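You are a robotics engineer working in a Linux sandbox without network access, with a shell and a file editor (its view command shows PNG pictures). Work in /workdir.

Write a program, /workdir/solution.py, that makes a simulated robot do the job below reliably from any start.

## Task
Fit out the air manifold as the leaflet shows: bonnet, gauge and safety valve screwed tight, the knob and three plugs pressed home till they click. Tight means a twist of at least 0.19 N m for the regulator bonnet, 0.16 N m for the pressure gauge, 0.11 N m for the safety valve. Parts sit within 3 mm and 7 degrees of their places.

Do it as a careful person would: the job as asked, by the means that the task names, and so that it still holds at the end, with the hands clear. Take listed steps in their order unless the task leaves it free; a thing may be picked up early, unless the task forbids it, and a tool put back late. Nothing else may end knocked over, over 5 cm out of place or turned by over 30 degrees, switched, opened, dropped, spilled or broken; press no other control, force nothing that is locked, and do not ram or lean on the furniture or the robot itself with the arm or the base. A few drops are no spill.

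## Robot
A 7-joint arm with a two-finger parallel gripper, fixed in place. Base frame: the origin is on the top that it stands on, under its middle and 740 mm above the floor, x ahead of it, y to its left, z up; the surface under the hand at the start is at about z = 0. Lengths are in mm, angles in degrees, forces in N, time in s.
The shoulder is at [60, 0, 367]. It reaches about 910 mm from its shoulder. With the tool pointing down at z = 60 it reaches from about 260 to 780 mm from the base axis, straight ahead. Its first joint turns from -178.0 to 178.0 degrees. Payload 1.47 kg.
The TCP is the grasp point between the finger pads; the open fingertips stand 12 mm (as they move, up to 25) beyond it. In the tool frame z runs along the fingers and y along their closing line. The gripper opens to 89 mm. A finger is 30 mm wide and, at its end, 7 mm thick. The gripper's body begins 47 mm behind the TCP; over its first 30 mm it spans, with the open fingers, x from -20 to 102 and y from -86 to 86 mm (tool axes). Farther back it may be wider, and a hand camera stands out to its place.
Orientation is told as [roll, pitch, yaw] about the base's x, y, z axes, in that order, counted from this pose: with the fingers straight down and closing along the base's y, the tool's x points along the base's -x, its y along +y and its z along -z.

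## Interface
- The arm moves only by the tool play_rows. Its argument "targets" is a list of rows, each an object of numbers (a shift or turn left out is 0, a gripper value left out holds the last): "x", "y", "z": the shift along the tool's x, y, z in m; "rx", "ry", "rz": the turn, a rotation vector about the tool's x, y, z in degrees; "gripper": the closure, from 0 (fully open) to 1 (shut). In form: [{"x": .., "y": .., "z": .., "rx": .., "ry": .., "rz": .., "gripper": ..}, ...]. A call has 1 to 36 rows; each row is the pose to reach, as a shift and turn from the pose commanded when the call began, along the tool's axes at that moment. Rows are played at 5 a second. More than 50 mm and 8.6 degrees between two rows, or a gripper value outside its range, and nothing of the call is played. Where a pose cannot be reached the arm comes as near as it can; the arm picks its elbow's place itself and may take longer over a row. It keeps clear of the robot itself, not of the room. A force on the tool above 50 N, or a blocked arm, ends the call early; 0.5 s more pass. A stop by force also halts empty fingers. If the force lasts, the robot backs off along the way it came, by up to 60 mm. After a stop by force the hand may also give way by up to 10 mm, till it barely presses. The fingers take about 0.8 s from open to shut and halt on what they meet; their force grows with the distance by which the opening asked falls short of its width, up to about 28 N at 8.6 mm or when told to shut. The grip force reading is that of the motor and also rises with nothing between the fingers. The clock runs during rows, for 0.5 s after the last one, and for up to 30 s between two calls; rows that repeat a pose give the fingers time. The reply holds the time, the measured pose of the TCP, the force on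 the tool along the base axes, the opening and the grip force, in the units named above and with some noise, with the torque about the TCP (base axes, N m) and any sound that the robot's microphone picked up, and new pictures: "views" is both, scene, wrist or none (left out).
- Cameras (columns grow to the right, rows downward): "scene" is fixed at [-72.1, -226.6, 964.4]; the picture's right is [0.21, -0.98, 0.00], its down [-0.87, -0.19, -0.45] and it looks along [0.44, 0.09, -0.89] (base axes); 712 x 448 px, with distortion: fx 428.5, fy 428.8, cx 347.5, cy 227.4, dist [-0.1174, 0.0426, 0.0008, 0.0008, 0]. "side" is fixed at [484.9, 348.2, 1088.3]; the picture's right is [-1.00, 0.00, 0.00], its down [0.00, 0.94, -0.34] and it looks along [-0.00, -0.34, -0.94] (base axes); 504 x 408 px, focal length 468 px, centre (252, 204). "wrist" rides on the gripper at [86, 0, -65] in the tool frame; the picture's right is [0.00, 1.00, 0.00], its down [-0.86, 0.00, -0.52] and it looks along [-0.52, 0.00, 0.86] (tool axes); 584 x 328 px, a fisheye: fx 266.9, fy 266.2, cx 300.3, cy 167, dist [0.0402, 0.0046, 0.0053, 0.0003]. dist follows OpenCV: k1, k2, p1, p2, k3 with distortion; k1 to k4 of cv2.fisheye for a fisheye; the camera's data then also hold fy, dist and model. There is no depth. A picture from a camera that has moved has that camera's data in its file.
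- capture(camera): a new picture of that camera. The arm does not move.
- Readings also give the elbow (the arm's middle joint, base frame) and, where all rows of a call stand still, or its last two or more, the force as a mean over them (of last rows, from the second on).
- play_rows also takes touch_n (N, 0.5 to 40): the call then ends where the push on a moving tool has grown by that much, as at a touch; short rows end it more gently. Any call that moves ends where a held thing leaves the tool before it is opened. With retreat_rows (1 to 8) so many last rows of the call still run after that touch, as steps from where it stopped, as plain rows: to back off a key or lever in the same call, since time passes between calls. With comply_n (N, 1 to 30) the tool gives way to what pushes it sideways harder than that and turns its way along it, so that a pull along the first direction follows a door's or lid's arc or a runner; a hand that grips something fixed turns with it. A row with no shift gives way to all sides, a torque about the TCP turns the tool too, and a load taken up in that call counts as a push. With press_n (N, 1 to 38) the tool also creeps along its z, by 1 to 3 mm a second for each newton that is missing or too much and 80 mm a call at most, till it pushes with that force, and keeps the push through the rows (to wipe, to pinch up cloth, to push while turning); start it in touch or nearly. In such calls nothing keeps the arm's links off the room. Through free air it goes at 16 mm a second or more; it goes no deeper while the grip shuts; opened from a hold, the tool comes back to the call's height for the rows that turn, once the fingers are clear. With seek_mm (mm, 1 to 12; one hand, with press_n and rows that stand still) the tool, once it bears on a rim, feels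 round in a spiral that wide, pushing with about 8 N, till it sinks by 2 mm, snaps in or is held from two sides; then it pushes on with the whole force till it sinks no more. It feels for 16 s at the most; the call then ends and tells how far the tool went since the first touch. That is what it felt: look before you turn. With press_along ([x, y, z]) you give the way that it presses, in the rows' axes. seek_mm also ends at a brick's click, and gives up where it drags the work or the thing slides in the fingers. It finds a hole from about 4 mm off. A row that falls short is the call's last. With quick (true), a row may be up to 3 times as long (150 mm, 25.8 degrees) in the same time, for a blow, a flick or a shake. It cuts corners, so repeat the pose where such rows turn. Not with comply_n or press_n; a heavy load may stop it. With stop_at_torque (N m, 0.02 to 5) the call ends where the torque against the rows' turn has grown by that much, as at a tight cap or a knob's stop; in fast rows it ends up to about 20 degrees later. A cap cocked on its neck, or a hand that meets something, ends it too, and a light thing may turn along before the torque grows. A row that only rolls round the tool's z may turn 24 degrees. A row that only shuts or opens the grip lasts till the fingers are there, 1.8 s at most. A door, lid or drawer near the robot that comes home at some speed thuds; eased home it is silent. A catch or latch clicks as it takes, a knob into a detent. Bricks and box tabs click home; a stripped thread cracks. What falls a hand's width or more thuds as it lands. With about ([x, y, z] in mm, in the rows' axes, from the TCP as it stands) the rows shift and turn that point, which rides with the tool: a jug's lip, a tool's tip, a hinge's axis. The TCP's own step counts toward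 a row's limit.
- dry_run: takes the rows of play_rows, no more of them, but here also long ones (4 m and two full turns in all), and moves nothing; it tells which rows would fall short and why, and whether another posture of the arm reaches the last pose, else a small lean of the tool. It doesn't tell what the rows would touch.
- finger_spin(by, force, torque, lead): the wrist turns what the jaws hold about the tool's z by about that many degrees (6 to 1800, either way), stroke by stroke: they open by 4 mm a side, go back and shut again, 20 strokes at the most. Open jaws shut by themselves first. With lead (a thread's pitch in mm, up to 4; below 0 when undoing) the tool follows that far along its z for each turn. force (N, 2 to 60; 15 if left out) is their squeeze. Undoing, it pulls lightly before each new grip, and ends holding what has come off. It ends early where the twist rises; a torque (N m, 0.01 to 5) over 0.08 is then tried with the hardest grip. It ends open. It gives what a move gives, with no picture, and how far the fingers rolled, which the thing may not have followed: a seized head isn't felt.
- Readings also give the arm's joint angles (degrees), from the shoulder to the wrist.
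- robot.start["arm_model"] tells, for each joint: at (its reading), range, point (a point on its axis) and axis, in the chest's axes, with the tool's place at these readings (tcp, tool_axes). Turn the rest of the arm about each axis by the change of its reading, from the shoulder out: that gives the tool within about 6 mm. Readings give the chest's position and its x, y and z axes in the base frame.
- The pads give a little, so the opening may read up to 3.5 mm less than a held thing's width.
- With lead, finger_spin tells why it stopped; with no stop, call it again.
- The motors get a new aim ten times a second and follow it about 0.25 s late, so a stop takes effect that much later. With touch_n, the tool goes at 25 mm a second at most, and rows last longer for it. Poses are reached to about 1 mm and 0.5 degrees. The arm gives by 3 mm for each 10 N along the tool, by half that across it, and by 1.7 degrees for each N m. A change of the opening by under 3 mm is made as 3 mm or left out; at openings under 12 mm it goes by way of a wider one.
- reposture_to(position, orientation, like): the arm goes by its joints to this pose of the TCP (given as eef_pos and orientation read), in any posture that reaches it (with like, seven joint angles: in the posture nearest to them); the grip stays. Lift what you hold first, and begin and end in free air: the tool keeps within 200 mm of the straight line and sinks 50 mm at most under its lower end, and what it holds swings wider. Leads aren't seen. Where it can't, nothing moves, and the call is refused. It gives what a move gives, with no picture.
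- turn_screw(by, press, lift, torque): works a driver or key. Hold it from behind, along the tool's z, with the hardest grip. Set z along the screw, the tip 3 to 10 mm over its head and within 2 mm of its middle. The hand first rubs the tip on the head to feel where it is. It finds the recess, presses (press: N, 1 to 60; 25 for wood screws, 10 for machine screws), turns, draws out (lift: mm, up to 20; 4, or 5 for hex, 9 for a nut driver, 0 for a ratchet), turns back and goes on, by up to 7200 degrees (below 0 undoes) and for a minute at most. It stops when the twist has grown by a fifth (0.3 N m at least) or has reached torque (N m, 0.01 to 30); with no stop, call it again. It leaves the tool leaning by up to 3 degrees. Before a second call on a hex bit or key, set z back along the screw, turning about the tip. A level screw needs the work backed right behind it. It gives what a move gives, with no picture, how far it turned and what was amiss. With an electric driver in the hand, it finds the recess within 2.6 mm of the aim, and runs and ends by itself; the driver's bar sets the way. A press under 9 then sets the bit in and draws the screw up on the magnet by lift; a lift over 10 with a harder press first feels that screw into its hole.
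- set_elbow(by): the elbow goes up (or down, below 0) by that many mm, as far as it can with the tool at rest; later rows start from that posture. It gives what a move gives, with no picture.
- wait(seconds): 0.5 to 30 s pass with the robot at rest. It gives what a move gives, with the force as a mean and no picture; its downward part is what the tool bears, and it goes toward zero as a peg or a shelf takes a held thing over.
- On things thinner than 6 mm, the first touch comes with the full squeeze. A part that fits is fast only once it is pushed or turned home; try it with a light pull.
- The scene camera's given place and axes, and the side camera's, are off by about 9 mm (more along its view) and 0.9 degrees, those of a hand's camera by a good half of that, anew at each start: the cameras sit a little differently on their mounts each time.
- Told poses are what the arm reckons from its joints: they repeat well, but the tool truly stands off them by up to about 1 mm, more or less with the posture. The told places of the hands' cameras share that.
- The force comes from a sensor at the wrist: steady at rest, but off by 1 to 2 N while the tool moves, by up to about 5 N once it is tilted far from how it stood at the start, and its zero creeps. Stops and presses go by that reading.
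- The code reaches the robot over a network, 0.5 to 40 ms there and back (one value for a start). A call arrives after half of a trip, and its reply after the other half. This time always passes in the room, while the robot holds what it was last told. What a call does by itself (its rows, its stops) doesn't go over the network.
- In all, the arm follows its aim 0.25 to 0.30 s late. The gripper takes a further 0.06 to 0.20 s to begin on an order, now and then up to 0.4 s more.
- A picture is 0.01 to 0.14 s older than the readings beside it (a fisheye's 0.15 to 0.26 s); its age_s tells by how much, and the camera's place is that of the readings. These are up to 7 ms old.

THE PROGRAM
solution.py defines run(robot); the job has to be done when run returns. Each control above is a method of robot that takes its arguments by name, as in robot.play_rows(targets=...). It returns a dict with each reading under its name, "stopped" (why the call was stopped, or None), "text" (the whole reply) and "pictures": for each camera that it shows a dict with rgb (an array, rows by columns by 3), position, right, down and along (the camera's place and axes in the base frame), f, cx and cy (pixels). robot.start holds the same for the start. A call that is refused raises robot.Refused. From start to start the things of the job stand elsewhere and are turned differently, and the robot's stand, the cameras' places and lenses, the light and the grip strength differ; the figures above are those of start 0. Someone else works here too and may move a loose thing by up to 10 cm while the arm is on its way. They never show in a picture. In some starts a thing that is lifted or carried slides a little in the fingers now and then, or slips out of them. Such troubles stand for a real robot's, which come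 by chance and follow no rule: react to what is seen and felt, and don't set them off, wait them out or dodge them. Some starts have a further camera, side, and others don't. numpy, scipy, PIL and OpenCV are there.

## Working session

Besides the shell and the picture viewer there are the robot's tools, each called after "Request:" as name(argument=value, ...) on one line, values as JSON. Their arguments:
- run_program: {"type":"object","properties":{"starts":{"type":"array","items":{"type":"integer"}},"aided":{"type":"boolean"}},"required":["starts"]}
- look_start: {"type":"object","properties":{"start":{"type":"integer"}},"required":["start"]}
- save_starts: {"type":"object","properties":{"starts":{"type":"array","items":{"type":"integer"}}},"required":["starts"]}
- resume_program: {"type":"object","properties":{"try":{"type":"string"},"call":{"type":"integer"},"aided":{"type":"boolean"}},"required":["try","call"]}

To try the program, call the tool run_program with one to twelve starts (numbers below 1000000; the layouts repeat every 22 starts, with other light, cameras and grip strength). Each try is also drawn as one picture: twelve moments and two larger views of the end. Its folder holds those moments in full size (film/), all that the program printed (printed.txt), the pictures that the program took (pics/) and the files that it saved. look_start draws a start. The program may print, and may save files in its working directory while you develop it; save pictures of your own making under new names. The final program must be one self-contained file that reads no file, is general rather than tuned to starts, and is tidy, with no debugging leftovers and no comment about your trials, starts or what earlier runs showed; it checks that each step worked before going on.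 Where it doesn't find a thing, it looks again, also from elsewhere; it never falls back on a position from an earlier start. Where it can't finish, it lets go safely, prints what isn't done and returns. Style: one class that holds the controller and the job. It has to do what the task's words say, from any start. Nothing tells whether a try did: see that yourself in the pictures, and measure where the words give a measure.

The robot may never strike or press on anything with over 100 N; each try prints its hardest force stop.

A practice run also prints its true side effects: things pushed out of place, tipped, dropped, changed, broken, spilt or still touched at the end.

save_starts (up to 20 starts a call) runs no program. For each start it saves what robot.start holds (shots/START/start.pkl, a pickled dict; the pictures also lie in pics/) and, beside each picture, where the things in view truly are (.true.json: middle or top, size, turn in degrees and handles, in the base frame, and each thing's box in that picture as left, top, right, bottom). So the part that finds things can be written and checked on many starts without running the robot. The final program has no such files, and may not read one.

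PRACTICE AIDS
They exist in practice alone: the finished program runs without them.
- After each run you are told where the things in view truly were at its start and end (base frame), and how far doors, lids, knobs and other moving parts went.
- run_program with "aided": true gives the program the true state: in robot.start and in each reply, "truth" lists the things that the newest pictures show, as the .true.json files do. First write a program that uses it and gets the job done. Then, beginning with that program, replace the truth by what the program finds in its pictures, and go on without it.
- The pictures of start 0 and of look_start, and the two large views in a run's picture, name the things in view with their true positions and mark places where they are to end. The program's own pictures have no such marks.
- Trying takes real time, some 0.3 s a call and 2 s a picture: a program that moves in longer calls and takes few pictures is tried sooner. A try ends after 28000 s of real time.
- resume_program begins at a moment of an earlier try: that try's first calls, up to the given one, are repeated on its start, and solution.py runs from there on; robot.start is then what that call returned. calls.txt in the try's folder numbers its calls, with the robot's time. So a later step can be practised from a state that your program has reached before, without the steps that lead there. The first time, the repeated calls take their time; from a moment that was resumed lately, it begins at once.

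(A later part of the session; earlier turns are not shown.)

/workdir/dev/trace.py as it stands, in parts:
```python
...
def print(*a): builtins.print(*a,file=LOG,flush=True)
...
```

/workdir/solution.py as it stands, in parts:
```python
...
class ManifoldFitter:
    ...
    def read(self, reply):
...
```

```bash
cd /workdir && cmp solution.py runs/049_start1053/solution.py && cmp solution.py /tmp/sol_049.py && echo same && wc -l solution.py && grep -c "^class " solution.py && grep -n "truth\|open(\|pickle\|imwrite" solution.py; grep -n "print(" solution.py; grep -n "#" solution.py | grep -v -- "-----" | cut -c1-150
```

```text
same
1898 solution.py
1
1790:            print(f"The {part.kind} is home, {'with' if self.clicked else 'without'} a click.")
1797:            print(f"The {part.kind} is tight at {twist:.2f} N m.")
1845:        print(f"Trying again: {trouble}.")
1887:            print("Done: the manifold is fitted out.")
1889:            print(f"Not done: {', '.join(kind for kind, _ in STEPS[self.done:])} ({trouble}).")
111:# The arm gives by so many mm for each N along the tool.
251:# The manifold's frame: its origin is on the bench under the regulator boss, x runs along the body.
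255:# Round edges of the manifold as (x, z, radius).
259:# Each part as round sections (from, to, radius, paint) along its axis, from its foot as it is fitted.
271:# How the parts can come to rest: the rise of the axis above the level.
274:# The paints by which parts are found: the smallest patch in square mm, and what it may be.
277:# The sections by which each part may be held.
280:# The height of each part's foot where it misses its place, where it has gone in, and where it is home.
284:# The leaflet's steps, each with its place along the manifold.
288:# The twist in N m at which each screwed part is tight, and the threads' pitch.
290:# The growing forces in N with which a part is pressed till it clicks.
292:# These cannot be stood up for a new grip, so they go in from a slanted one.
294:# Where a part is tried round the middle of its place, nearest first.
300:# The kit's stretch of the bench in the manifold's frame: x from and to, y from and to towards the leaflet.
1549:        # A part that is found again on the spot of an earlier attempt counts for more than one poor picture.
```

View /workdir/runs/049_start1053/film.png

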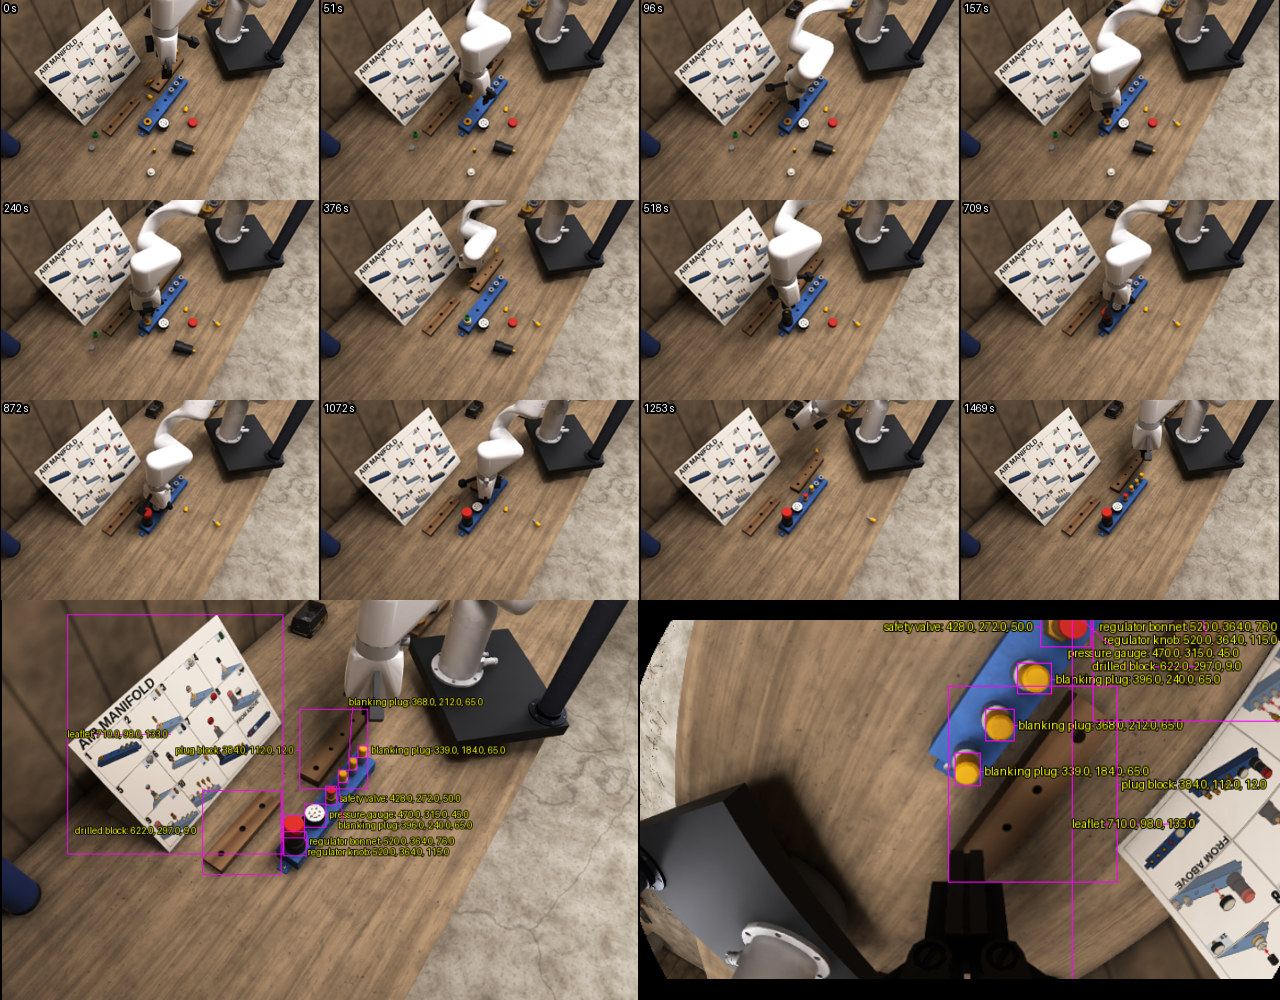

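```bash
cd /workdir; cmp solution.py /tmp/sol_049.py && echo identical; wc -l solution.py; python3 -c "import ast;ast.parse(open('solution.py').read());print('parses')"; grep -n "open(\|truth\|pickle\|imwrite\|\.save(" solution.py; grep -n "^class \|^def " solution.py; ls
```

```text
identical
1898 solution.py
parses
25:def unit(vector):
29:def heading(angle):
33:def bearing(vector):
37:def turn(axis, angle):
41:def turn_vector(rotation):
45:def frame_along(axis):
52:def tool_axes(yaw, pitch=0.0, roll=0.0):
57:def box(centre, size, axes=np.eye(3)):
61:def rod(start, end, radius):
67:def clearance(points, solids, enough=30.0):
84:def skin(low, high, step):
91:def outlines(solid, longest=70):
118:def forward(joints):
133:def postures(position, axes):
171:def random_route(start, goal, clear):
198:def closure(opening):
202:def fingertip(opening):
207:def finger_boxes(opening):
216:def hand_points(opening, step=5):
229:def closing_points(width, slack):
236:def arm_gap(joints, hand, solids):
304:def length_of(kind):
308:def paint_of(kind):
312:def part_at(kind, middle, axis):
316:def along(part, height):
321:def standing(kind, foot):
325:def resting(kind, spot, yaw, rise):
333:def part_solids(part):
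339:def part_shapes(part):
355:def block_solid(size, x, y, yaw):
359:def block_shapes(block):
363:def leaflet_face(x, y, yaw):
372:def project(view, points):
385:def rays(view, pixels):
396:def on_level(view, pixels, height):
402:def sample(image, pixels):
407:def shadow_of(view, solids, margin=0):
420:def hidden_pixels(view, margin):
432:def tones(view):
451:def paints(view):
467:def draw(view, shapes, corner, size, zoom):
476:def scorer(views, middle, reach, zoom=3):
500:def climb(score, start, steps):
508:def reach_of(kinds):
512:def bulk_of(part):
517:def fit_resting(kinds, views, spot):
541:def fit_freely(kinds, views, spot):
564:def bore_shown(views, knob, end):
576:def fit_leaflet(views, places):
599:def fit_blocks(views, middle):
622:def has_moved(views, block):
626:def patches(view, paint, smallest):
636:def without(view, gone, behind=False):
642:def sight(view, part):
650:def match(view, part):
655:def level_grid(middle, reach, step, height):
661:def find_slab(evidence, grid, length, width):
680:def find_boss(view, middle, yaw):
693:def rim_points(origin, yaw, count=36):
699:def rim_normals(pixels):
704:def match_rims(view, pixels, reach):
724:def snap_rims(view, pixels, reach):
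740:def pad_spot(down, bite, width, share=0.5):
747:def contact_length(held, start, end, width):
753:def grips_across(part, floor):
780:def grips_lengthwise(part, floor):
798:def clear_of_hand(grip):
804:def pitches_for(grip, rise):
813:class ManifoldFitter:
1897:def run(robot):
dev
mk.sh
pics
runs
shots
solution.py
src
start0
```

Request:
run_program(starts=[1055,1056,1057,1058,1059,1060,1061,1062,1063,1064], aided=false)

```text
start 1055: the program ran to its end; ended at 1387 s after 918 calls; force stops 0; side effects: none; picture: runs/050_start1055/film.png
truly, at the start (base frame, mm): valve poppet middle [268.0, 255.0, 18.0], turned 56.0 degrees; nylon piston middle [749.0, 343.0, 13.0], turned -155.0 degrees; coil spring middle [591.0, 344.0, 14.0], turned -172.0 degrees; spring seat middle [522.0, 296.0, 9.0], turned -122.0 degrees; regulator bonnet middle [217.0, 287.0, 21.0], turned -147.0 degrees; regulator knob middle [250.0, 197.0, 10.0], turned 12.0 degrees; pressure gauge middle [369.0, 361.0, 21.0], turned 176.0 degrees; safety valve middle [618.0, 246.0, 11.0], turned 102.0 degrees; blanking plug middle [439.0, 192.0, 9.0], turned -172.0 degrees; blanking plug middle [303.0, 84.0, 9.0], turned -160.0 degrees; blanking plug middle [405.0, 33.0, 27.0], turned 122.0 degrees; drilled block middle [516.0, 191.0, 9.0], turned -135.0 degrees; leaflet middle [594.0, -44.0, 133.0], turned -142.0 degrees; plug block middle [341.0, -27.0, 12.0], turned -138.0 degrees
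truly, at the end (base frame, mm): valve poppet middle [413.0, 258.0, 40.0], turned -34.0 degrees; nylon piston middle [413.0, 258.0, 59.0], turned 77.0 degrees; coil spring middle [413.0, 258.0, 76.0], turned 143.0 degrees; spring seat middle [414.0, 258.0, 90.0], turned -149.0 degrees; regulator bonnet middle [414.0, 258.0, 76.0], turned 22.0 degrees; regulator knob middle [414.0, 258.0, 115.0], turned -17.0 degrees; pressure gauge middle [364.0, 209.0, 45.0], turned 70.0 degrees; safety valve middle [322.0, 166.0, 50.0], turned -124.0 degrees; blanking plug middle [290.0, 134.0, 65.0], turned -75.0 degrees; blanking plug middle [262.0, 106.0, 65.0], turned -89.0 degrees; blanking plug middle [233.0, 78.0, 65.0], turned -103.0 degrees; plug block middle [341.0, -27.0, 12.0], turned -138.0 degrees; drilled block middle [516.0, 191.0, 9.0], turned -135.0 degrees; leaflet middle [594.0, -44.0, 133.0], turned -142.0 degrees
Trying again: the held thing left the tool; the commanded pose is now the measured one.
Trying again: the seat was not in its place.
The bonnet is tight at 0.31 N m.
The knob is home, with a click.
The gauge is tight at 0.29 N m.
Trying again: the held thing left the tool; the commanded pose is now the measured one.
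The valve is tight at 0.17 N m.
The plug is home, with a click.
The plug is home, with a click.
The plug is home, with a click.
Done: the manifold is fitted out.

start 1056: the program ran to its end; ended at 1156 s after 770 calls; force stops 0; side effects: none; picture: runs/050_start1056/film.png
truly, at the start (base frame, mm): valve poppet middle [406.0, -177.0, 18.0], turned -11.0 degrees; nylon piston middle [567.0, 6.0, 13.0], turned -9.0 degrees; coil spring middle [568.0, 90.0, 14.0], turned -77.0 degrees; spring seat middle [720.0, -205.0, 9.0], turned -56.0 degrees; regulator bonnet middle [842.0, -142.0, 21.0], turned -124.0 degrees; regulator knob middle [431.0, -48.0, 10.0], turned -147.0 degrees; pressure gauge middle [644.0, -153.0, 21.0], turned -179.0 degrees; safety valve middle [306.0, -55.0, 11.0], turned 162.0 degrees; blanking plug middle [194.0, -32.0, 9.0], turned -152.0 degrees; blanking plug middle [64.0, -251.0, 9.0], turned 57.0 degrees; blanking plug middle [227.0, -300.0, 9.0], turned -51.0 degrees; leaflet middle [368.0, -449.0, 133.0], turned 176.0 degrees; plug block middle [270.0, -230.0, 12.0], turned 180.0 degrees; drilled block middle [550.0, -230.0, 9.0], turned 180.0 degrees
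truly, at the end (base frame, mm): valve poppet middle [525.0, -110.0, 40.0], turned -101.0 degrees; nylon piston middle [526.0, -110.0, 59.0], turned -55.0 degrees; coil spring middle [526.0, -110.0, 76.0], turned -107.0 degrees; spring seat middle [526.0, -110.0, 90.0], turned -26.0 degrees; regulator bonnet middle [525.0, -110.0, 76.0], turned -100.0 degrees; regulator knob middle [525.0, -110.0, 115.0], turned 137.0 degrees; pressure gauge middle [455.0, -110.0, 45.0], turned 79.0 degrees; safety valve middle [395.0, -110.0, 50.0], turned -106.0 degrees; blanking plug middle [350.0, -110.0, 65.0], turned -106.0 degrees; blanking plug middle [270.0, -110.0, 65.0], turned 75.0 degrees; blanking plug middle [310.0, -110.0, 65.0], turned -145.0 degrees; plug block middle [270.0, -230.0, 12.0], turned 180.0 degrees; drilled block middle [550.0, -230.0, 9.0], turned 180.0 degrees; leaflet middle [368.0, -449.0, 133.0], turned 176.0 degrees
The bonnet is tight at 0.30 N m.
The knob is home, with a click.
The gauge is tight at 0.26 N m.
The valve is tight at 0.18 N m.
The plug is home, with a click.
The plug is home, with a click.
The plug is home, with a click.
Done: the manifold is fitted out.

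start 1057: the program ran to its end; ended at 1140 s after 773 calls; force stops 0; side effects: none; picture: runs/050_start1057/film.png
truly, at the start (base frame, mm): valve poppet middle [829.0, 130.0, 18.0], turned -180.0 degrees; nylon piston middle [500.0, 123.0, 13.0], turned 70.0 degrees; coil spring middle [423.0, 245.0, 14.0], turned -149.0 degrees; spring seat middle [463.0, 311.0, 9.0], turned 27.0 degrees; regulator bonnet middle [684.0, 375.0, 21.0], turned -78.0 degrees; regulator knob middle [388.0, 210.0, 10.0], turned -139.0 degrees; pressure gauge middle [539.0, 424.0, 21.0], turned 149.0 degrees; safety valve middle [543.0, 297.0, 11.0], turned 160.0 degrees; blanking plug middle [287.0, 196.0, 9.0], turned -176.0 degrees; blanking plug middle [556.0, 41.0, 9.0], turned 89.0 degrees; blanking plug middle [281.0, -140.0, 9.0], turned -145.0 degrees; drilled block middle [622.0, 155.0, 9.0], turned -135.0 degrees; plug block middle [424.0, -43.0, 12.0], turned -135.0 degrees
truly, at the end (base frame, mm): valve poppet middle [520.0, 223.0, 40.0], turned -150.0 degrees; nylon piston middle [520.0, 223.0, 59.0], turned -20.0 degrees; coil spring middle [520.0, 223.0, 76.0], turned 61.0 degrees; spring seat middle [520.0, 223.0, 90.0], turned -2.0 degrees; regulator bonnet middle [520.0, 223.0, 76.0], turned 80.0 degrees; regulator knob middle [520.0, 223.0, 115.0], turned 176.0 degrees; pressure gauge middle [470.0, 173.0, 45.0], turned 66.0 degrees; safety valve middle [428.0, 131.0, 50.0], turned -60.0 degrees; blanking plug middle [396.0, 99.0, 65.0], turned 91.0 degrees; blanking plug middle [368.0, 71.0, 65.0], turned -105.0 degrees; blanking plug middle [339.0, 42.0, 65.0], turned -134.0 degrees; plug block middle [424.0, -43.0, 12.0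], turned -135.0 degrees; leaflet middle [602.0, -151.0, 133.0], turned -136.0 degrees; drilled block middle [622.0, 155.0, 9.0], turned -135.0 degrees
The bonnet is tight at 0.30 N m.
The knob is home, with a click.
The gauge is tight at 0.26 N m.
The valve is tight at 0.17 N m.
The plug is home, with a click.
The plug is home, with a click.
The plug is home, with a click.
Done: the manifold is fitted out.

start 1058: the program ran to its end; ended at 1413 s after 911 calls; force stops 0; side effects: none; picture: runs/050_start1058/film.png
truly, at the start (base frame, mm): valve poppet middle [702.0, -82.0, 18.0], turned 150.0 degrees; nylon piston middle [643.0, 84.0, 13.0], turned -104.0 degrees; coil spring middle [624.0, 20.0, 14.0], turned 165.0 degrees; spring seat middle [688.0, -311.0, 9.0], turned -32.0 degrees; regulator bonnet middle [741.0, 34.0, 21.0], turned 105.0 degrees; regulator knob middle [123.0, -330.0, 10.0], turned 48.0 degrees; pressure gauge middle [619.0, -134.0, 21.0], turned 158.0 degrees; safety valve middle [297.0, -285.0, 11.0], turned 19.0 degrees; blanking plug middle [364.0, -30.0, 9.0], turned -5.0 degrees; blanking plug middle [473.0, -166.0, 9.0], turned 134.0 degrees; blanking plug middle [198.0, -123.0, 9.0], turned 18.0 degrees; drilled block middle [550.0, -230.0, 9.0], turned -180.0 degrees; leaflet middle [416.0, -447.0, 133.0], turned 180.0 degrees; plug block middle [270.0, -230.0, 12.0], turned 180.0 degrees
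truly, at the end (base frame, mm): valve poppet middle [525.0, -110.0, 40.0], turned 37.0 degrees; nylon piston middle [525.0, -110.0, 59.0], turned -164.0 degrees; coil spring middle [525.0, -110.0, 76.0], turned 120.0 degrees; spring seat middle [526.0, -110.0, 90.0], turned -62.0 degrees; regulator bonnet middle [525.0, -110.0, 76.0], turned -78.0 degrees; regulator knob middle [525.0, -110.0, 115.0], turned 61.0 degrees; pressure gauge middle [455.0, -110.0, 45.0], turned 79.0 degrees; safety valve middle [395.0, -110.0, 50.0], turned -91.0 degrees; blanking plug middle [310.0, -110.0, 65.0], turned 59.0 degrees; blanking plug middle [350.0, -110.0, 65.0], turned 120.0 degrees; blanking plug middle [270.0, -110.0, 65.0], turned -45.0 degrees; plug block middle [270.0, -230.0, 12.0], turned 180.0 degrees; drilled block middle [550.0, -230.0, 9.0], turned -180.0 degrees; leaflet middle [416.0, -447.0, 133.0], turned 180.0 degrees
Trying again: the plug is not seen where it was.
Trying again: stopped in row 6: the held thing left the tool; the commanded pose is now the measured one.
The bonnet is tight at 0.32 N m.
The knob is home, with a click.
The gauge is tight at 0.24 N m.
The valve is tight at 0.19 N m.
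The plug is home, with a click.
The plug is home, with a click.
The plug is home, with a click.
Done: the manifold is fitted out.

start 1059: the program ran to its end; ended at 1210 s after 798 calls; force stops 0; side effects: none; picture: runs/050_start1059/film.png
truly, at the start (base frame, mm): valve poppet middle [234.0, -391.0, 18.0], turned 142.0 degrees; nylon piston middle [674.0, -363.0, 13.0], turned 6.0 degrees; coil spring middle [467.0, -151.0, 14.0], turned -72.0 degrees; spring seat middle [327.0, -68.0, 9.0], turned 108.0 degrees; regulator bonnet middle [541.0, 6.0, 21.0], turned 151.0 degrees; regulator knob middle [67.0, -179.0, 10.0], turned -114.0 degrees; pressure gauge middle [659.0, -219.0, 21.0], turned -76.0 degrees; safety valve middle [302.0, -347.0, 11.0], turned 89.0 degrees; blanking plug middle [-4.0, -346.0, 9.0], turned 162.0 degrees; blanking plug middle [270.0, -117.0, 9.0], turned -131.0 degrees; blanking plug middle [215.0, -277.0, 9.0], turned -107.0 degrees; drilled block middle [450.0, -330.0, 9.0], turned 180.0 degrees; plug block middle [170.0, -330.0, 12.0], turned 180.0 degrees; leaflet middle [398.0, -548.0, 133.0], turned -177.0 degrees
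truly, at the end (base frame, mm): valve poppet middle [425.0, -210.0, 40.0], turned -173.0 degrees; nylon piston middle [425.0, -210.0, 59.0], turned 50.0 degrees; coil spring middle [425.0, -210.0, 76.0], turned -177.0 degrees; spring seat middle [425.0, -210.0, 90.0], turned 63.0 degrees; regulator bonnet middle [425.0, -210.0, 76.0], turned 95.0 degrees; regulator knob middle [425.0, -210.0, 115.0], turned 176.0 degrees; pressure gauge middle [355.0, -210.0, 45.0], turned -125.0 degrees; safety valve middle [295.0, -210.0, 50.0], turned -91.0 degrees; blanking plug middle [170.0, -210.0, 65.0], turned -75.0 degrees; blanking plug middle [250.0, -210.0, 65.0], turned 45.0 degrees; blanking plug middle [210.0, -210.0, 65.0], turned -123.0 degrees; plug block middle [170.0, -330.0, 12.0], turned 180.0 degrees; drilled block middle [450.0, -330.0, 9.0], turned 180.0 degrees; leaflet middle [398.0, -548.0, 133.0], turned -177.0 degrees
The bonnet is tight at 0.29 N m.
The knob is home, with a click.
The gauge is tight at 0.24 N m.
The valve is tight at 0.20 N m.
The plug is home, with a click.
The plug is home, with a click.
The plug is home, with a click.
Done: the manifold is fitted out.

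start 1060: the program ran to its end; ended at 1238 s after 814 calls; force stops 0; side effects: none; picture: runs/050_start1060/film.png
truly, at the start (base frame, mm): valve poppet middle [445.0, 307.0, 18.0], turned 14.0 degrees; nylon piston middle [567.0, 614.0, 13.0], turned 131.0 degrees; coil spring middle [322.0, 374.0, 14.0], turned -167.0 degrees; spring seat middle [510.0, 322.0, 9.0], turned 166.0 degrees; regulator bonnet middle [588.0, 454.0, 21.0], turned -109.0 degrees; regulator knob middle [258.0, 353.0, 10.0], turned 153.0 degrees; pressure gauge middle [675.0, 323.0, 21.0], turned -51.0 degrees; safety valve middle [595.0, 366.0, 17.0], turned 151.0 degrees; blanking plug middle [271.0, 59.0, 9.0], turned -106.0 degrees; blanking plug middle [451.0, 56.0, 9.0], turned -139.0 degrees; blanking plug middle [459.0, 139.0, 9.0], turned 163.0 degrees; plug block middle [424.0, 170.0, 12.0], turned -135.0 degrees
truly, at the end (base frame, mm): valve poppet middle [520.0, 435.0, 40.0], turned -91.0 degrees; nylon piston middle [521.0, 435.0, 59.0], turned 116.0 degrees; coil spring middle [520.0, 435.0, 76.0], turned 57.0 degrees; spring seat middle [520.0, 435.0, 90.0], turned 166.0 degrees; regulator bonnet middle [520.0, 435.0, 76.0], turned 91.0 degrees; regulator knob middle [520.0, 435.0, 115.0], turned 47.0 degrees; pressure gauge middle [470.0, 385.0, 45.0], turned -118.0 degrees; safety valve middle [428.0, 343.0, 50.0], turned -46.0 degrees; blanking plug middle [339.0, 255.0, 65.0], turned 119.0 degrees; blanking plug middle [368.0, 283.0, 65.0], turned 131.0 degrees; blanking plug middle [396.0, 311.0, 65.0], turned 150.0 degrees; plug block middle [424.0, 170.0, 12.0], turned -135.0 degrees; drilled block middle [651.0, 360.0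, 9.0], turned -125.0 degrees; leaflet middle [704.0, 118.0, 133.0], turned -132.0 degrees
Trying again: the piston is not seen where it was.
The bonnet is tight at 0.32 N m.
The knob is home, with a click.
The gauge is tight at 0.24 N m.
The valve is tight at 0.17 N m.
The plug is home, with a click.
The plug is home, with a click.
The plug is home, with a click.
Done: the manifold is fitted out.

start 1061: the program ran to its end; ended at 1330 s after 893 calls; force stops 0; side effects: none; picture: runs/050_start1061/film.png
truly, at the start (base frame, mm): valve poppet middle [390.0, 64.0, 18.0], turned -46.0 degrees; nylon piston middle [600.0, 340.0, 13.0], turned -164.0 degrees; coil spring middle [690.0, 362.0, 14.0], turned 41.0 degrees; spring seat middle [597.0, 96.0, 9.0], turned -164.0 degrees; regulator bonnet middle [518.0, 261.0, 21.0], turned -120.0 degrees; regulator knob middle [259.0, 205.0, 10.0], turned -72.0 degrees; pressure gauge middle [414.0, 381.0, 21.0], turned 158.0 degrees; safety valve middle [434.0, -29.0, 11.0], turned -71.0 degrees; blanking plug middle [327.0, 229.0, 9.0], turned -4.0 degrees; blanking plug middle [326.0, 6.0, 9.0], turned -161.0 degrees; blanking plug middle [227.0, -192.0, 9.0], turned 57.0 degrees; leaflet middle [667.0, -29.0, 133.0], turned -128.0 degrees; drilled block middle [578.0, 174.0, 9.0], turned -130.0 degrees; plug block middle [371.0, -40.0, 12.0], turned -134.0 degrees
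truly, at the end (base frame, mm): valve poppet middle [449.0, 223.0, 40.0], turned -120.0 degrees; nylon piston middle [449.0, 223.0, 59.0], turned 87.0 degrees; coil spring middle [449.0, 223.0, 76.0], turned -62.0 degrees; spring seat middle [450.0, 223.0, 90.0], turned -108.0 degrees; regulator bonnet middle [449.0, 223.0, 76.0], turned -97.0 degrees; regulator knob middle [449.0, 223.0, 115.0], turned -102.0 degrees; pressure gauge middle [400.0, 173.0, 45.0], turned 56.0 degrees; safety valve middle [434.0, -29.0, 11.0], turned -71.0 degrees; blanking plug middle [327.0, 229.0, 9.0], turned -4.0 degrees; blanking plug middle [326.0, 6.0, 9.0], turned -161.0 degrees; blanking plug middle [227.0, -192.0, 9.0], turned 57.0 degrees; plug block middle [372.0, -40.0, 12.0], turned -134.0 degrees; leaflet middle [667.0, -29.0, 133.0], turned -128.0 degrees; drilled block middle [578.0, 174.0, 9.0], turned -130.0 degrees
Trying again: the held thing left the tool; the commanded pose is now the measured one.
Trying again: the piston was not in its place.
Trying again: something is in the way on the bench.
The bonnet is tight at 0.32 N m.
The knob is home, with a click.
The gauge is tight at 0.28 N m.
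Trying again: the fingers met something beside the valve.
Trying again: the fingers met something beside the valve.
Trying again: the fingers met something beside the valve.
Trying again: the fingers met something beside the valve.
Trying again: the fingers met something beside the valve.
Trying again: the fingers met something beside the valve.
Trying again: the fingers met something beside the valve.
Trying again: the fingers met something beside the valve.
Trying again: the fingers met something beside the valve.
Trying again: the fingers met something beside the valve.
Trying again: the fingers met something beside the valve.
Trying again: the fingers met something beside the valve.
Not done: valve, plug, plug, plug (the fingers met something beside the valve).

start 1062: the program ran to its end; ended at 1235 s after 803 calls; force stops 0; side effects: none; picture: runs/050_start1062/film.png
truly, at the start (base frame, mm): valve poppet middle [127.0, 300.0, 18.0], turned -58.0 degrees; nylon piston middle [190.0, 674.0, 13.0], turned -144.0 degrees; coil spring middle [402.0, 503.0, 14.0], turned -2.0 degrees; spring seat middle [307.0, 395.0, 9.0], turned 11.0 degrees; regulator bonnet middle [48.0, 591.0, 21.0], turned -97.0 degrees; regulator knob middle [168.0, 112.0, 10.0], turned -43.0 degrees; pressure gauge middle [-13.0, 443.0, 21.0], turned 157.0 degrees; safety valve middle [375.0, 654.0, 11.0], turned -79.0 degrees; blanking plug middle [247.0, 173.0, 9.0], turned -122.0 degrees; blanking plug middle [169.0, 339.0, 9.0], turned 73.0 degrees; blanking plug middle [300.0, 60.0, 9.0], turned -26.0 degrees
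truly, at the end (base frame, mm): valve poppet middle [210.0, 475.0, 40.0], turned -88.0 degrees; nylon piston middle [210.0, 475.0, 59.0], turned 37.0 degrees; coil spring middle [210.0, 475.0, 76.0], turned -77.0 degrees; spring seat middle [210.0, 475.0, 90.0], turned -64.0 degrees; regulator bonnet middle [210.0, 475.0, 76.0], turned 29.0 degrees; regulator knob middle [210.0, 475.0, 115.0], turned 77.0 degrees; pressure gauge middle [210.0, 405.0, 45.0], turned 41.0 degrees; safety valve middle [210.0, 345.0, 50.0], turned 31.0 degrees; blanking plug middle [210.0, 300.0, 65.0], turned -41.0 degrees; blanking plug middle [210.0, 220.0, 65.0], turned 68.0 degrees; blanking plug middle [210.0, 260.0, 66.0], turned 13.0 degrees; plug block middle [330.0, 220.0, 12.0], turned -90.0 degrees; leaflet middle [535.0, 242.0, 133.0], turned -104.0 degrees; drilled block middle [339.0, 543.0, 9.0], turned -92.0 degrees
The bonnet is tight at 0.30 N m.
The knob is home, with a click.
The gauge is tight at 0.30 N m.
The valve is tight at 0.20 N m.
The plug is home, with a click.
The plug is home, with a click.
The plug is home, with a click.
Done: the manifold is fitted out.

start 1063: the program ran to its end; ended at 1293 s after 855 calls; force stops 0; side effects: none; picture: runs/050_start1063/film.png
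truly, at the start (base frame, mm): valve poppet middle [408.0, 411.0, 18.0], turned 14.0 degrees; nylon piston middle [202.0, 579.0, 13.0], turned 53.0 degrees; coil spring middle [434.0, 645.0, 14.0], turned -133.0 degrees; spring seat middle [214.0, 634.0, 9.0], turned -43.0 degrees; regulator bonnet middle [20.0, 498.0, 21.0], turned -34.0 degrees; regulator knob middle [79.0, 259.0, 10.0], turned -164.0 degrees; pressure gauge middle [360.0, 702.0, 21.0], turned -41.0 degrees; safety valve middle [168.0, 462.0, 11.0], turned -87.0 degrees; blanking plug middle [290.0, 372.0, 9.0], turned 170.0 degrees; blanking plug middle [291.0, 19.0, 9.0], turned -34.0 degrees; blanking plug middle [370.0, 368.0, 9.0], turned -108.0 degrees; drilled block middle [330.0, 500.0, 9.0], turned -90.0 degrees; plug block middle [330.0, 220.0, 12.0], turned -90.0 degrees
truly, at the end (base frame, mm): valve poppet middle [210.0, 475.0, 40.0], turned -16.0 degrees; nylon piston middle [210.0, 475.0, 59.0], turned -82.0 degrees; coil spring middle [210.0, 475.0, 76.0], turned -74.0 degrees; spring seat middle [210.0, 475.0, 90.0], turned -43.0 degrees; regulator bonnet middle [210.0, 475.0, 76.0], turned -28.0 degrees; regulator knob middle [210.0, 475.0, 115.0], turned -60.0 degrees; pressure gauge middle [210.0, 405.0, 45.0], turned -83.0 degrees; safety valve middle [210.0, 345.0, 50.0], turned 164.0 degrees; blanking plug middle [210.0, 220.0, 65.0], turned -39.0 degrees; blanking plug middle [210.0, 260.0, 65.0], turned -15.0 degrees; blanking plug middle [210.0, 300.0, 65.0], turned 104.0 degrees; plug block middle [330.0, 220.0, 12.0], turned -90.0 degrees; drilled block middle [330.0, 500.0, 9.0], turned -90.0 degrees; leaflet middle [546.0, 357.0, 133.0], turned -86.0 degrees
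The bonnet is tight at 0.31 N m.
The knob is home, with a click.
The gauge is tight at 0.28 N m.
The valve is tight at 0.18 N m.
The plug is home, with a click.
The plug is home, with a click.
The plug is home, with a click.
Done: the manifold is fitted out.

start 1064: the program ran to its end; ended at 1648 s after 1079 calls; force stops 0; side effects: none; picture: runs/050_start1064/film.png
truly, at the start (base frame, mm): valve poppet middle [359.0, 268.0, 18.0], turned -118.0 degrees; nylon piston middle [291.0, 131.0, 13.0], turned -42.0 degrees; coil spring middle [610.0, 299.0, 14.0], turned -124.0 degrees; spring seat middle [568.0, 242.0, 9.0], turned 145.0 degrees; regulator bonnet middle [669.0, 361.0, 21.0], turned -178.0 degrees; regulator knob middle [240.0, 26.0, 10.0], turned -167.0 degrees; pressure gauge middle [487.0, 371.0, 21.0], turned -43.0 degrees; safety valve middle [749.0, 189.0, 11.0], turned 27.0 degrees; blanking plug middle [500.0, 265.0, 9.0], turned -111.0 degrees; blanking plug middle [440.0, 40.0, 9.0], turned 129.0 degrees; blanking plug middle [241.0, -106.0, 9.0], turned -107.0 degrees
truly, at the end (base frame, mm): valve poppet middle [520.0, 223.0, 40.0], turned 107.0 degrees; nylon piston middle [520.0, 223.0, 59.0], turned -72.0 degrees; coil spring middle [520.0, 223.0, 76.0], turned 102.0 degrees; spring seat middle [520.0, 223.0, 90.0], turned 176.0 degrees; regulator bonnet middle [520.0, 223.0, 76.0], turned -50.0 degrees; regulator knob middle [520.0, 223.0, 115.0], turned 27.0 degrees; pressure gauge middle [470.0, 173.0, 45.0], turned 108.0 degrees; safety valve middle [428.0, 131.0, 50.0], turned -15.0 degrees; blanking plug middle [368.0, 71.0, 65.0], turned -116.0 degrees; blanking plug middle [396.0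, 99.0, 65.0], turned -91.0 degrees; blanking plug middle [340.0, 42.0, 65.0], turned -33.0 degrees; plug block middle [424.0, -43.0, 12.0], turned -135.0 degrees; leaflet middle [612.0, -94.0, 133.0], turned -135.0 degrees; drilled block middle [622.0, 155.0, 9.0], turned -135.0 degrees
The bonnet is tight at 0.29 N m.
The knob is home, with a click.
Trying again: stopped in row 5: the held thing left the tool; the commanded pose is now the measured one.
Trying again: the gauge is not seen where it was.
The gauge is tight at 0.26 N m.
The valve is tight at 0.17 N m.
The plug is home, with a click.
The plug is home, with a click.
Trying again: the arm fell short.
Trying again: the plug was not in its place.
Trying again: stopped in row 6: the held thing left the tool; the commanded pose is now the measured one.
The plug is home, with a click.
Done: the manifold is fitted out.
```

View /workdir/runs/050_start1061/film.png

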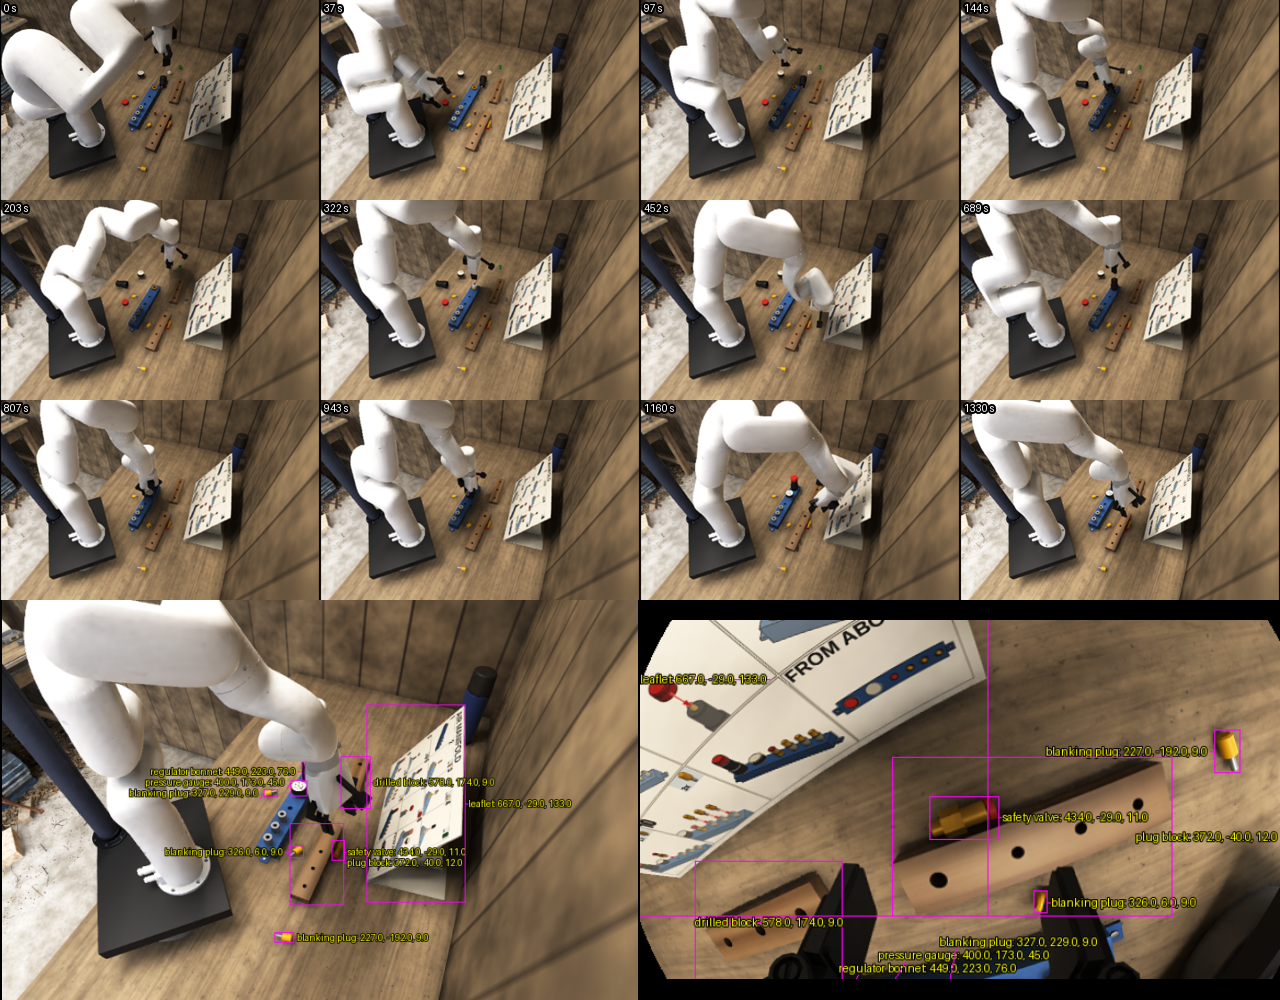

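```bash
cd /workdir; ls runs/050_start1061; ls runs/050_start1061/pics | tail -30; wc -l runs/050_start1061/calls.txt; tail -70 runs/050_start1061/calls.txt | cut -c1-260; cat mk.sh; ls src dev; wc -l src/*
```

```text
calls.txt
film
film.png
pics
printed.txt
solution.py
887_wrist.json
887_wrist.png
891_wrist.json
891_wrist.png
897_wrist.json
897_wrist.png
903_wrist.json
903_wrist.png
907_wrist.json
907_wrist.png
914_wrist.json
914_wrist.png
921_wrist.json
921_wrist.png
925_wrist.json
925_wrist.png
929_wrist.json
929_wrist.png
932_wrist.json
932_wrist.png
936_wrist.json
936_wrist.png
939_wrist.json
939_wrist.png
942_wrist.json
942_wrist.png
945_wrist.json
945_wrist.png
949_wrist.json
949_wrist.png
893 runs/050_start1061/calls.txt
824 1231.0 s play_rows
825 1232.5 s play_rows
826 1234.2 s reposture_to
827 1235.2 s wait
828 1235.2 s capture
829 1237.8 s reposture_to
830 1239.8 s reposture_to
831 1240.8 s wait
832 1240.8 s capture
833 1245.3 s play_rows
834 1248.2 s reposture_to
835 1250.9 s reposture_to
836 1251.9 s play_rows
837 1252.9 s wait
838 1252.9 s capture
839 1254.2 s play_rows
840 1256.5 s play_rows
841 1258.0 s play_rows
842 1260.0 s reposture_to
843 1261.0 s wait
844 1261.0 s capture
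845 1263.7 s reposture_to
846 1265.0 s reposture_to
847 1266.0 s wait
848 1266.0 s capture
849 1271.0 s play_rows
850 1273.8 s reposture_to
851 1276.6 s reposture_to
852 1279.3 s reposture_to
853 1280.3 s play_rows
854 1281.3 s wait
855 1281.3 s capture
856 1282.5 s play_rows
857 1284.7 s play_rows
858 1286.0 s play_rows
859 1288.0 s reposture_to
860 1289.0 s wait
861 1289.0 s capture
862 1291.7 s reposture_to
863 1293.2 s reposture_to
864 1294.2 s wait
865 1294.3 s capture
866 1296.0 s reposture_to
867 1297.4 s reposture_to
868 1298.4 s wait
869 1298.4 s capture
870 1299.9 s reposture_to
871 1300.9 s wait
872 1300.9 s capture
873 1303.4 s reposture_to
874 1304.8 s reposture_to
875 1305.9 s wait
876 1305.9 s capture
877 1307.4 s reposture_to
878 1308.4 s wait
879 1308.4 s capture
880 1311.4 s reposture_to
881 1312.4 s wait
882 1312.4 s capture
883 1314.4 s reposture_to
884 1315.5 s wait
885 1315.5 s capture
886 1320.9 s reposture_to
887 1322.8 s play_rows
888 1323.9 s wait
889 1323.9 s capture
890 1325.0 s play_rows
891 1327.3 s play_rows
892 1328.8 s play_rows
893 1329.9 s play_rows
#!/bin/bash
cd /workdir; cat src/*.py $1 > solution.py; python3 -m pyflakes solution.py 2>/dev/null; python3 -c "import ast;ast.parse(open('solution.py').read())"
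dev:
base.py
collect.py
data.py
e1.py
e10.py
e2.py
e3.py
e4.py
e5.py
e6.py
e7.py
e8.py
e9.py
fake.py
mkresume.py
rep.sh
state.py
sub.py
trace.py
vis.py
x1.py
x2.py
x3.py
x4.py
x5.py

src:
a_geometry.py
b_kit.py
c_vision.py
cc_grips.py
d_motion.py
e_scene.py
f_plan.py
g_hands.py
h_job.py
   246 src/a_geometry.py
   121 src/b_kit.py
   368 src/c_vision.py
    74 src/cc_grips.py
   313 src/d_motion.py
   190 src/e_scene.py
   191 src/f_plan.py
   226 src/g_hands.py
   169 src/h_job.py
  1898 total
```

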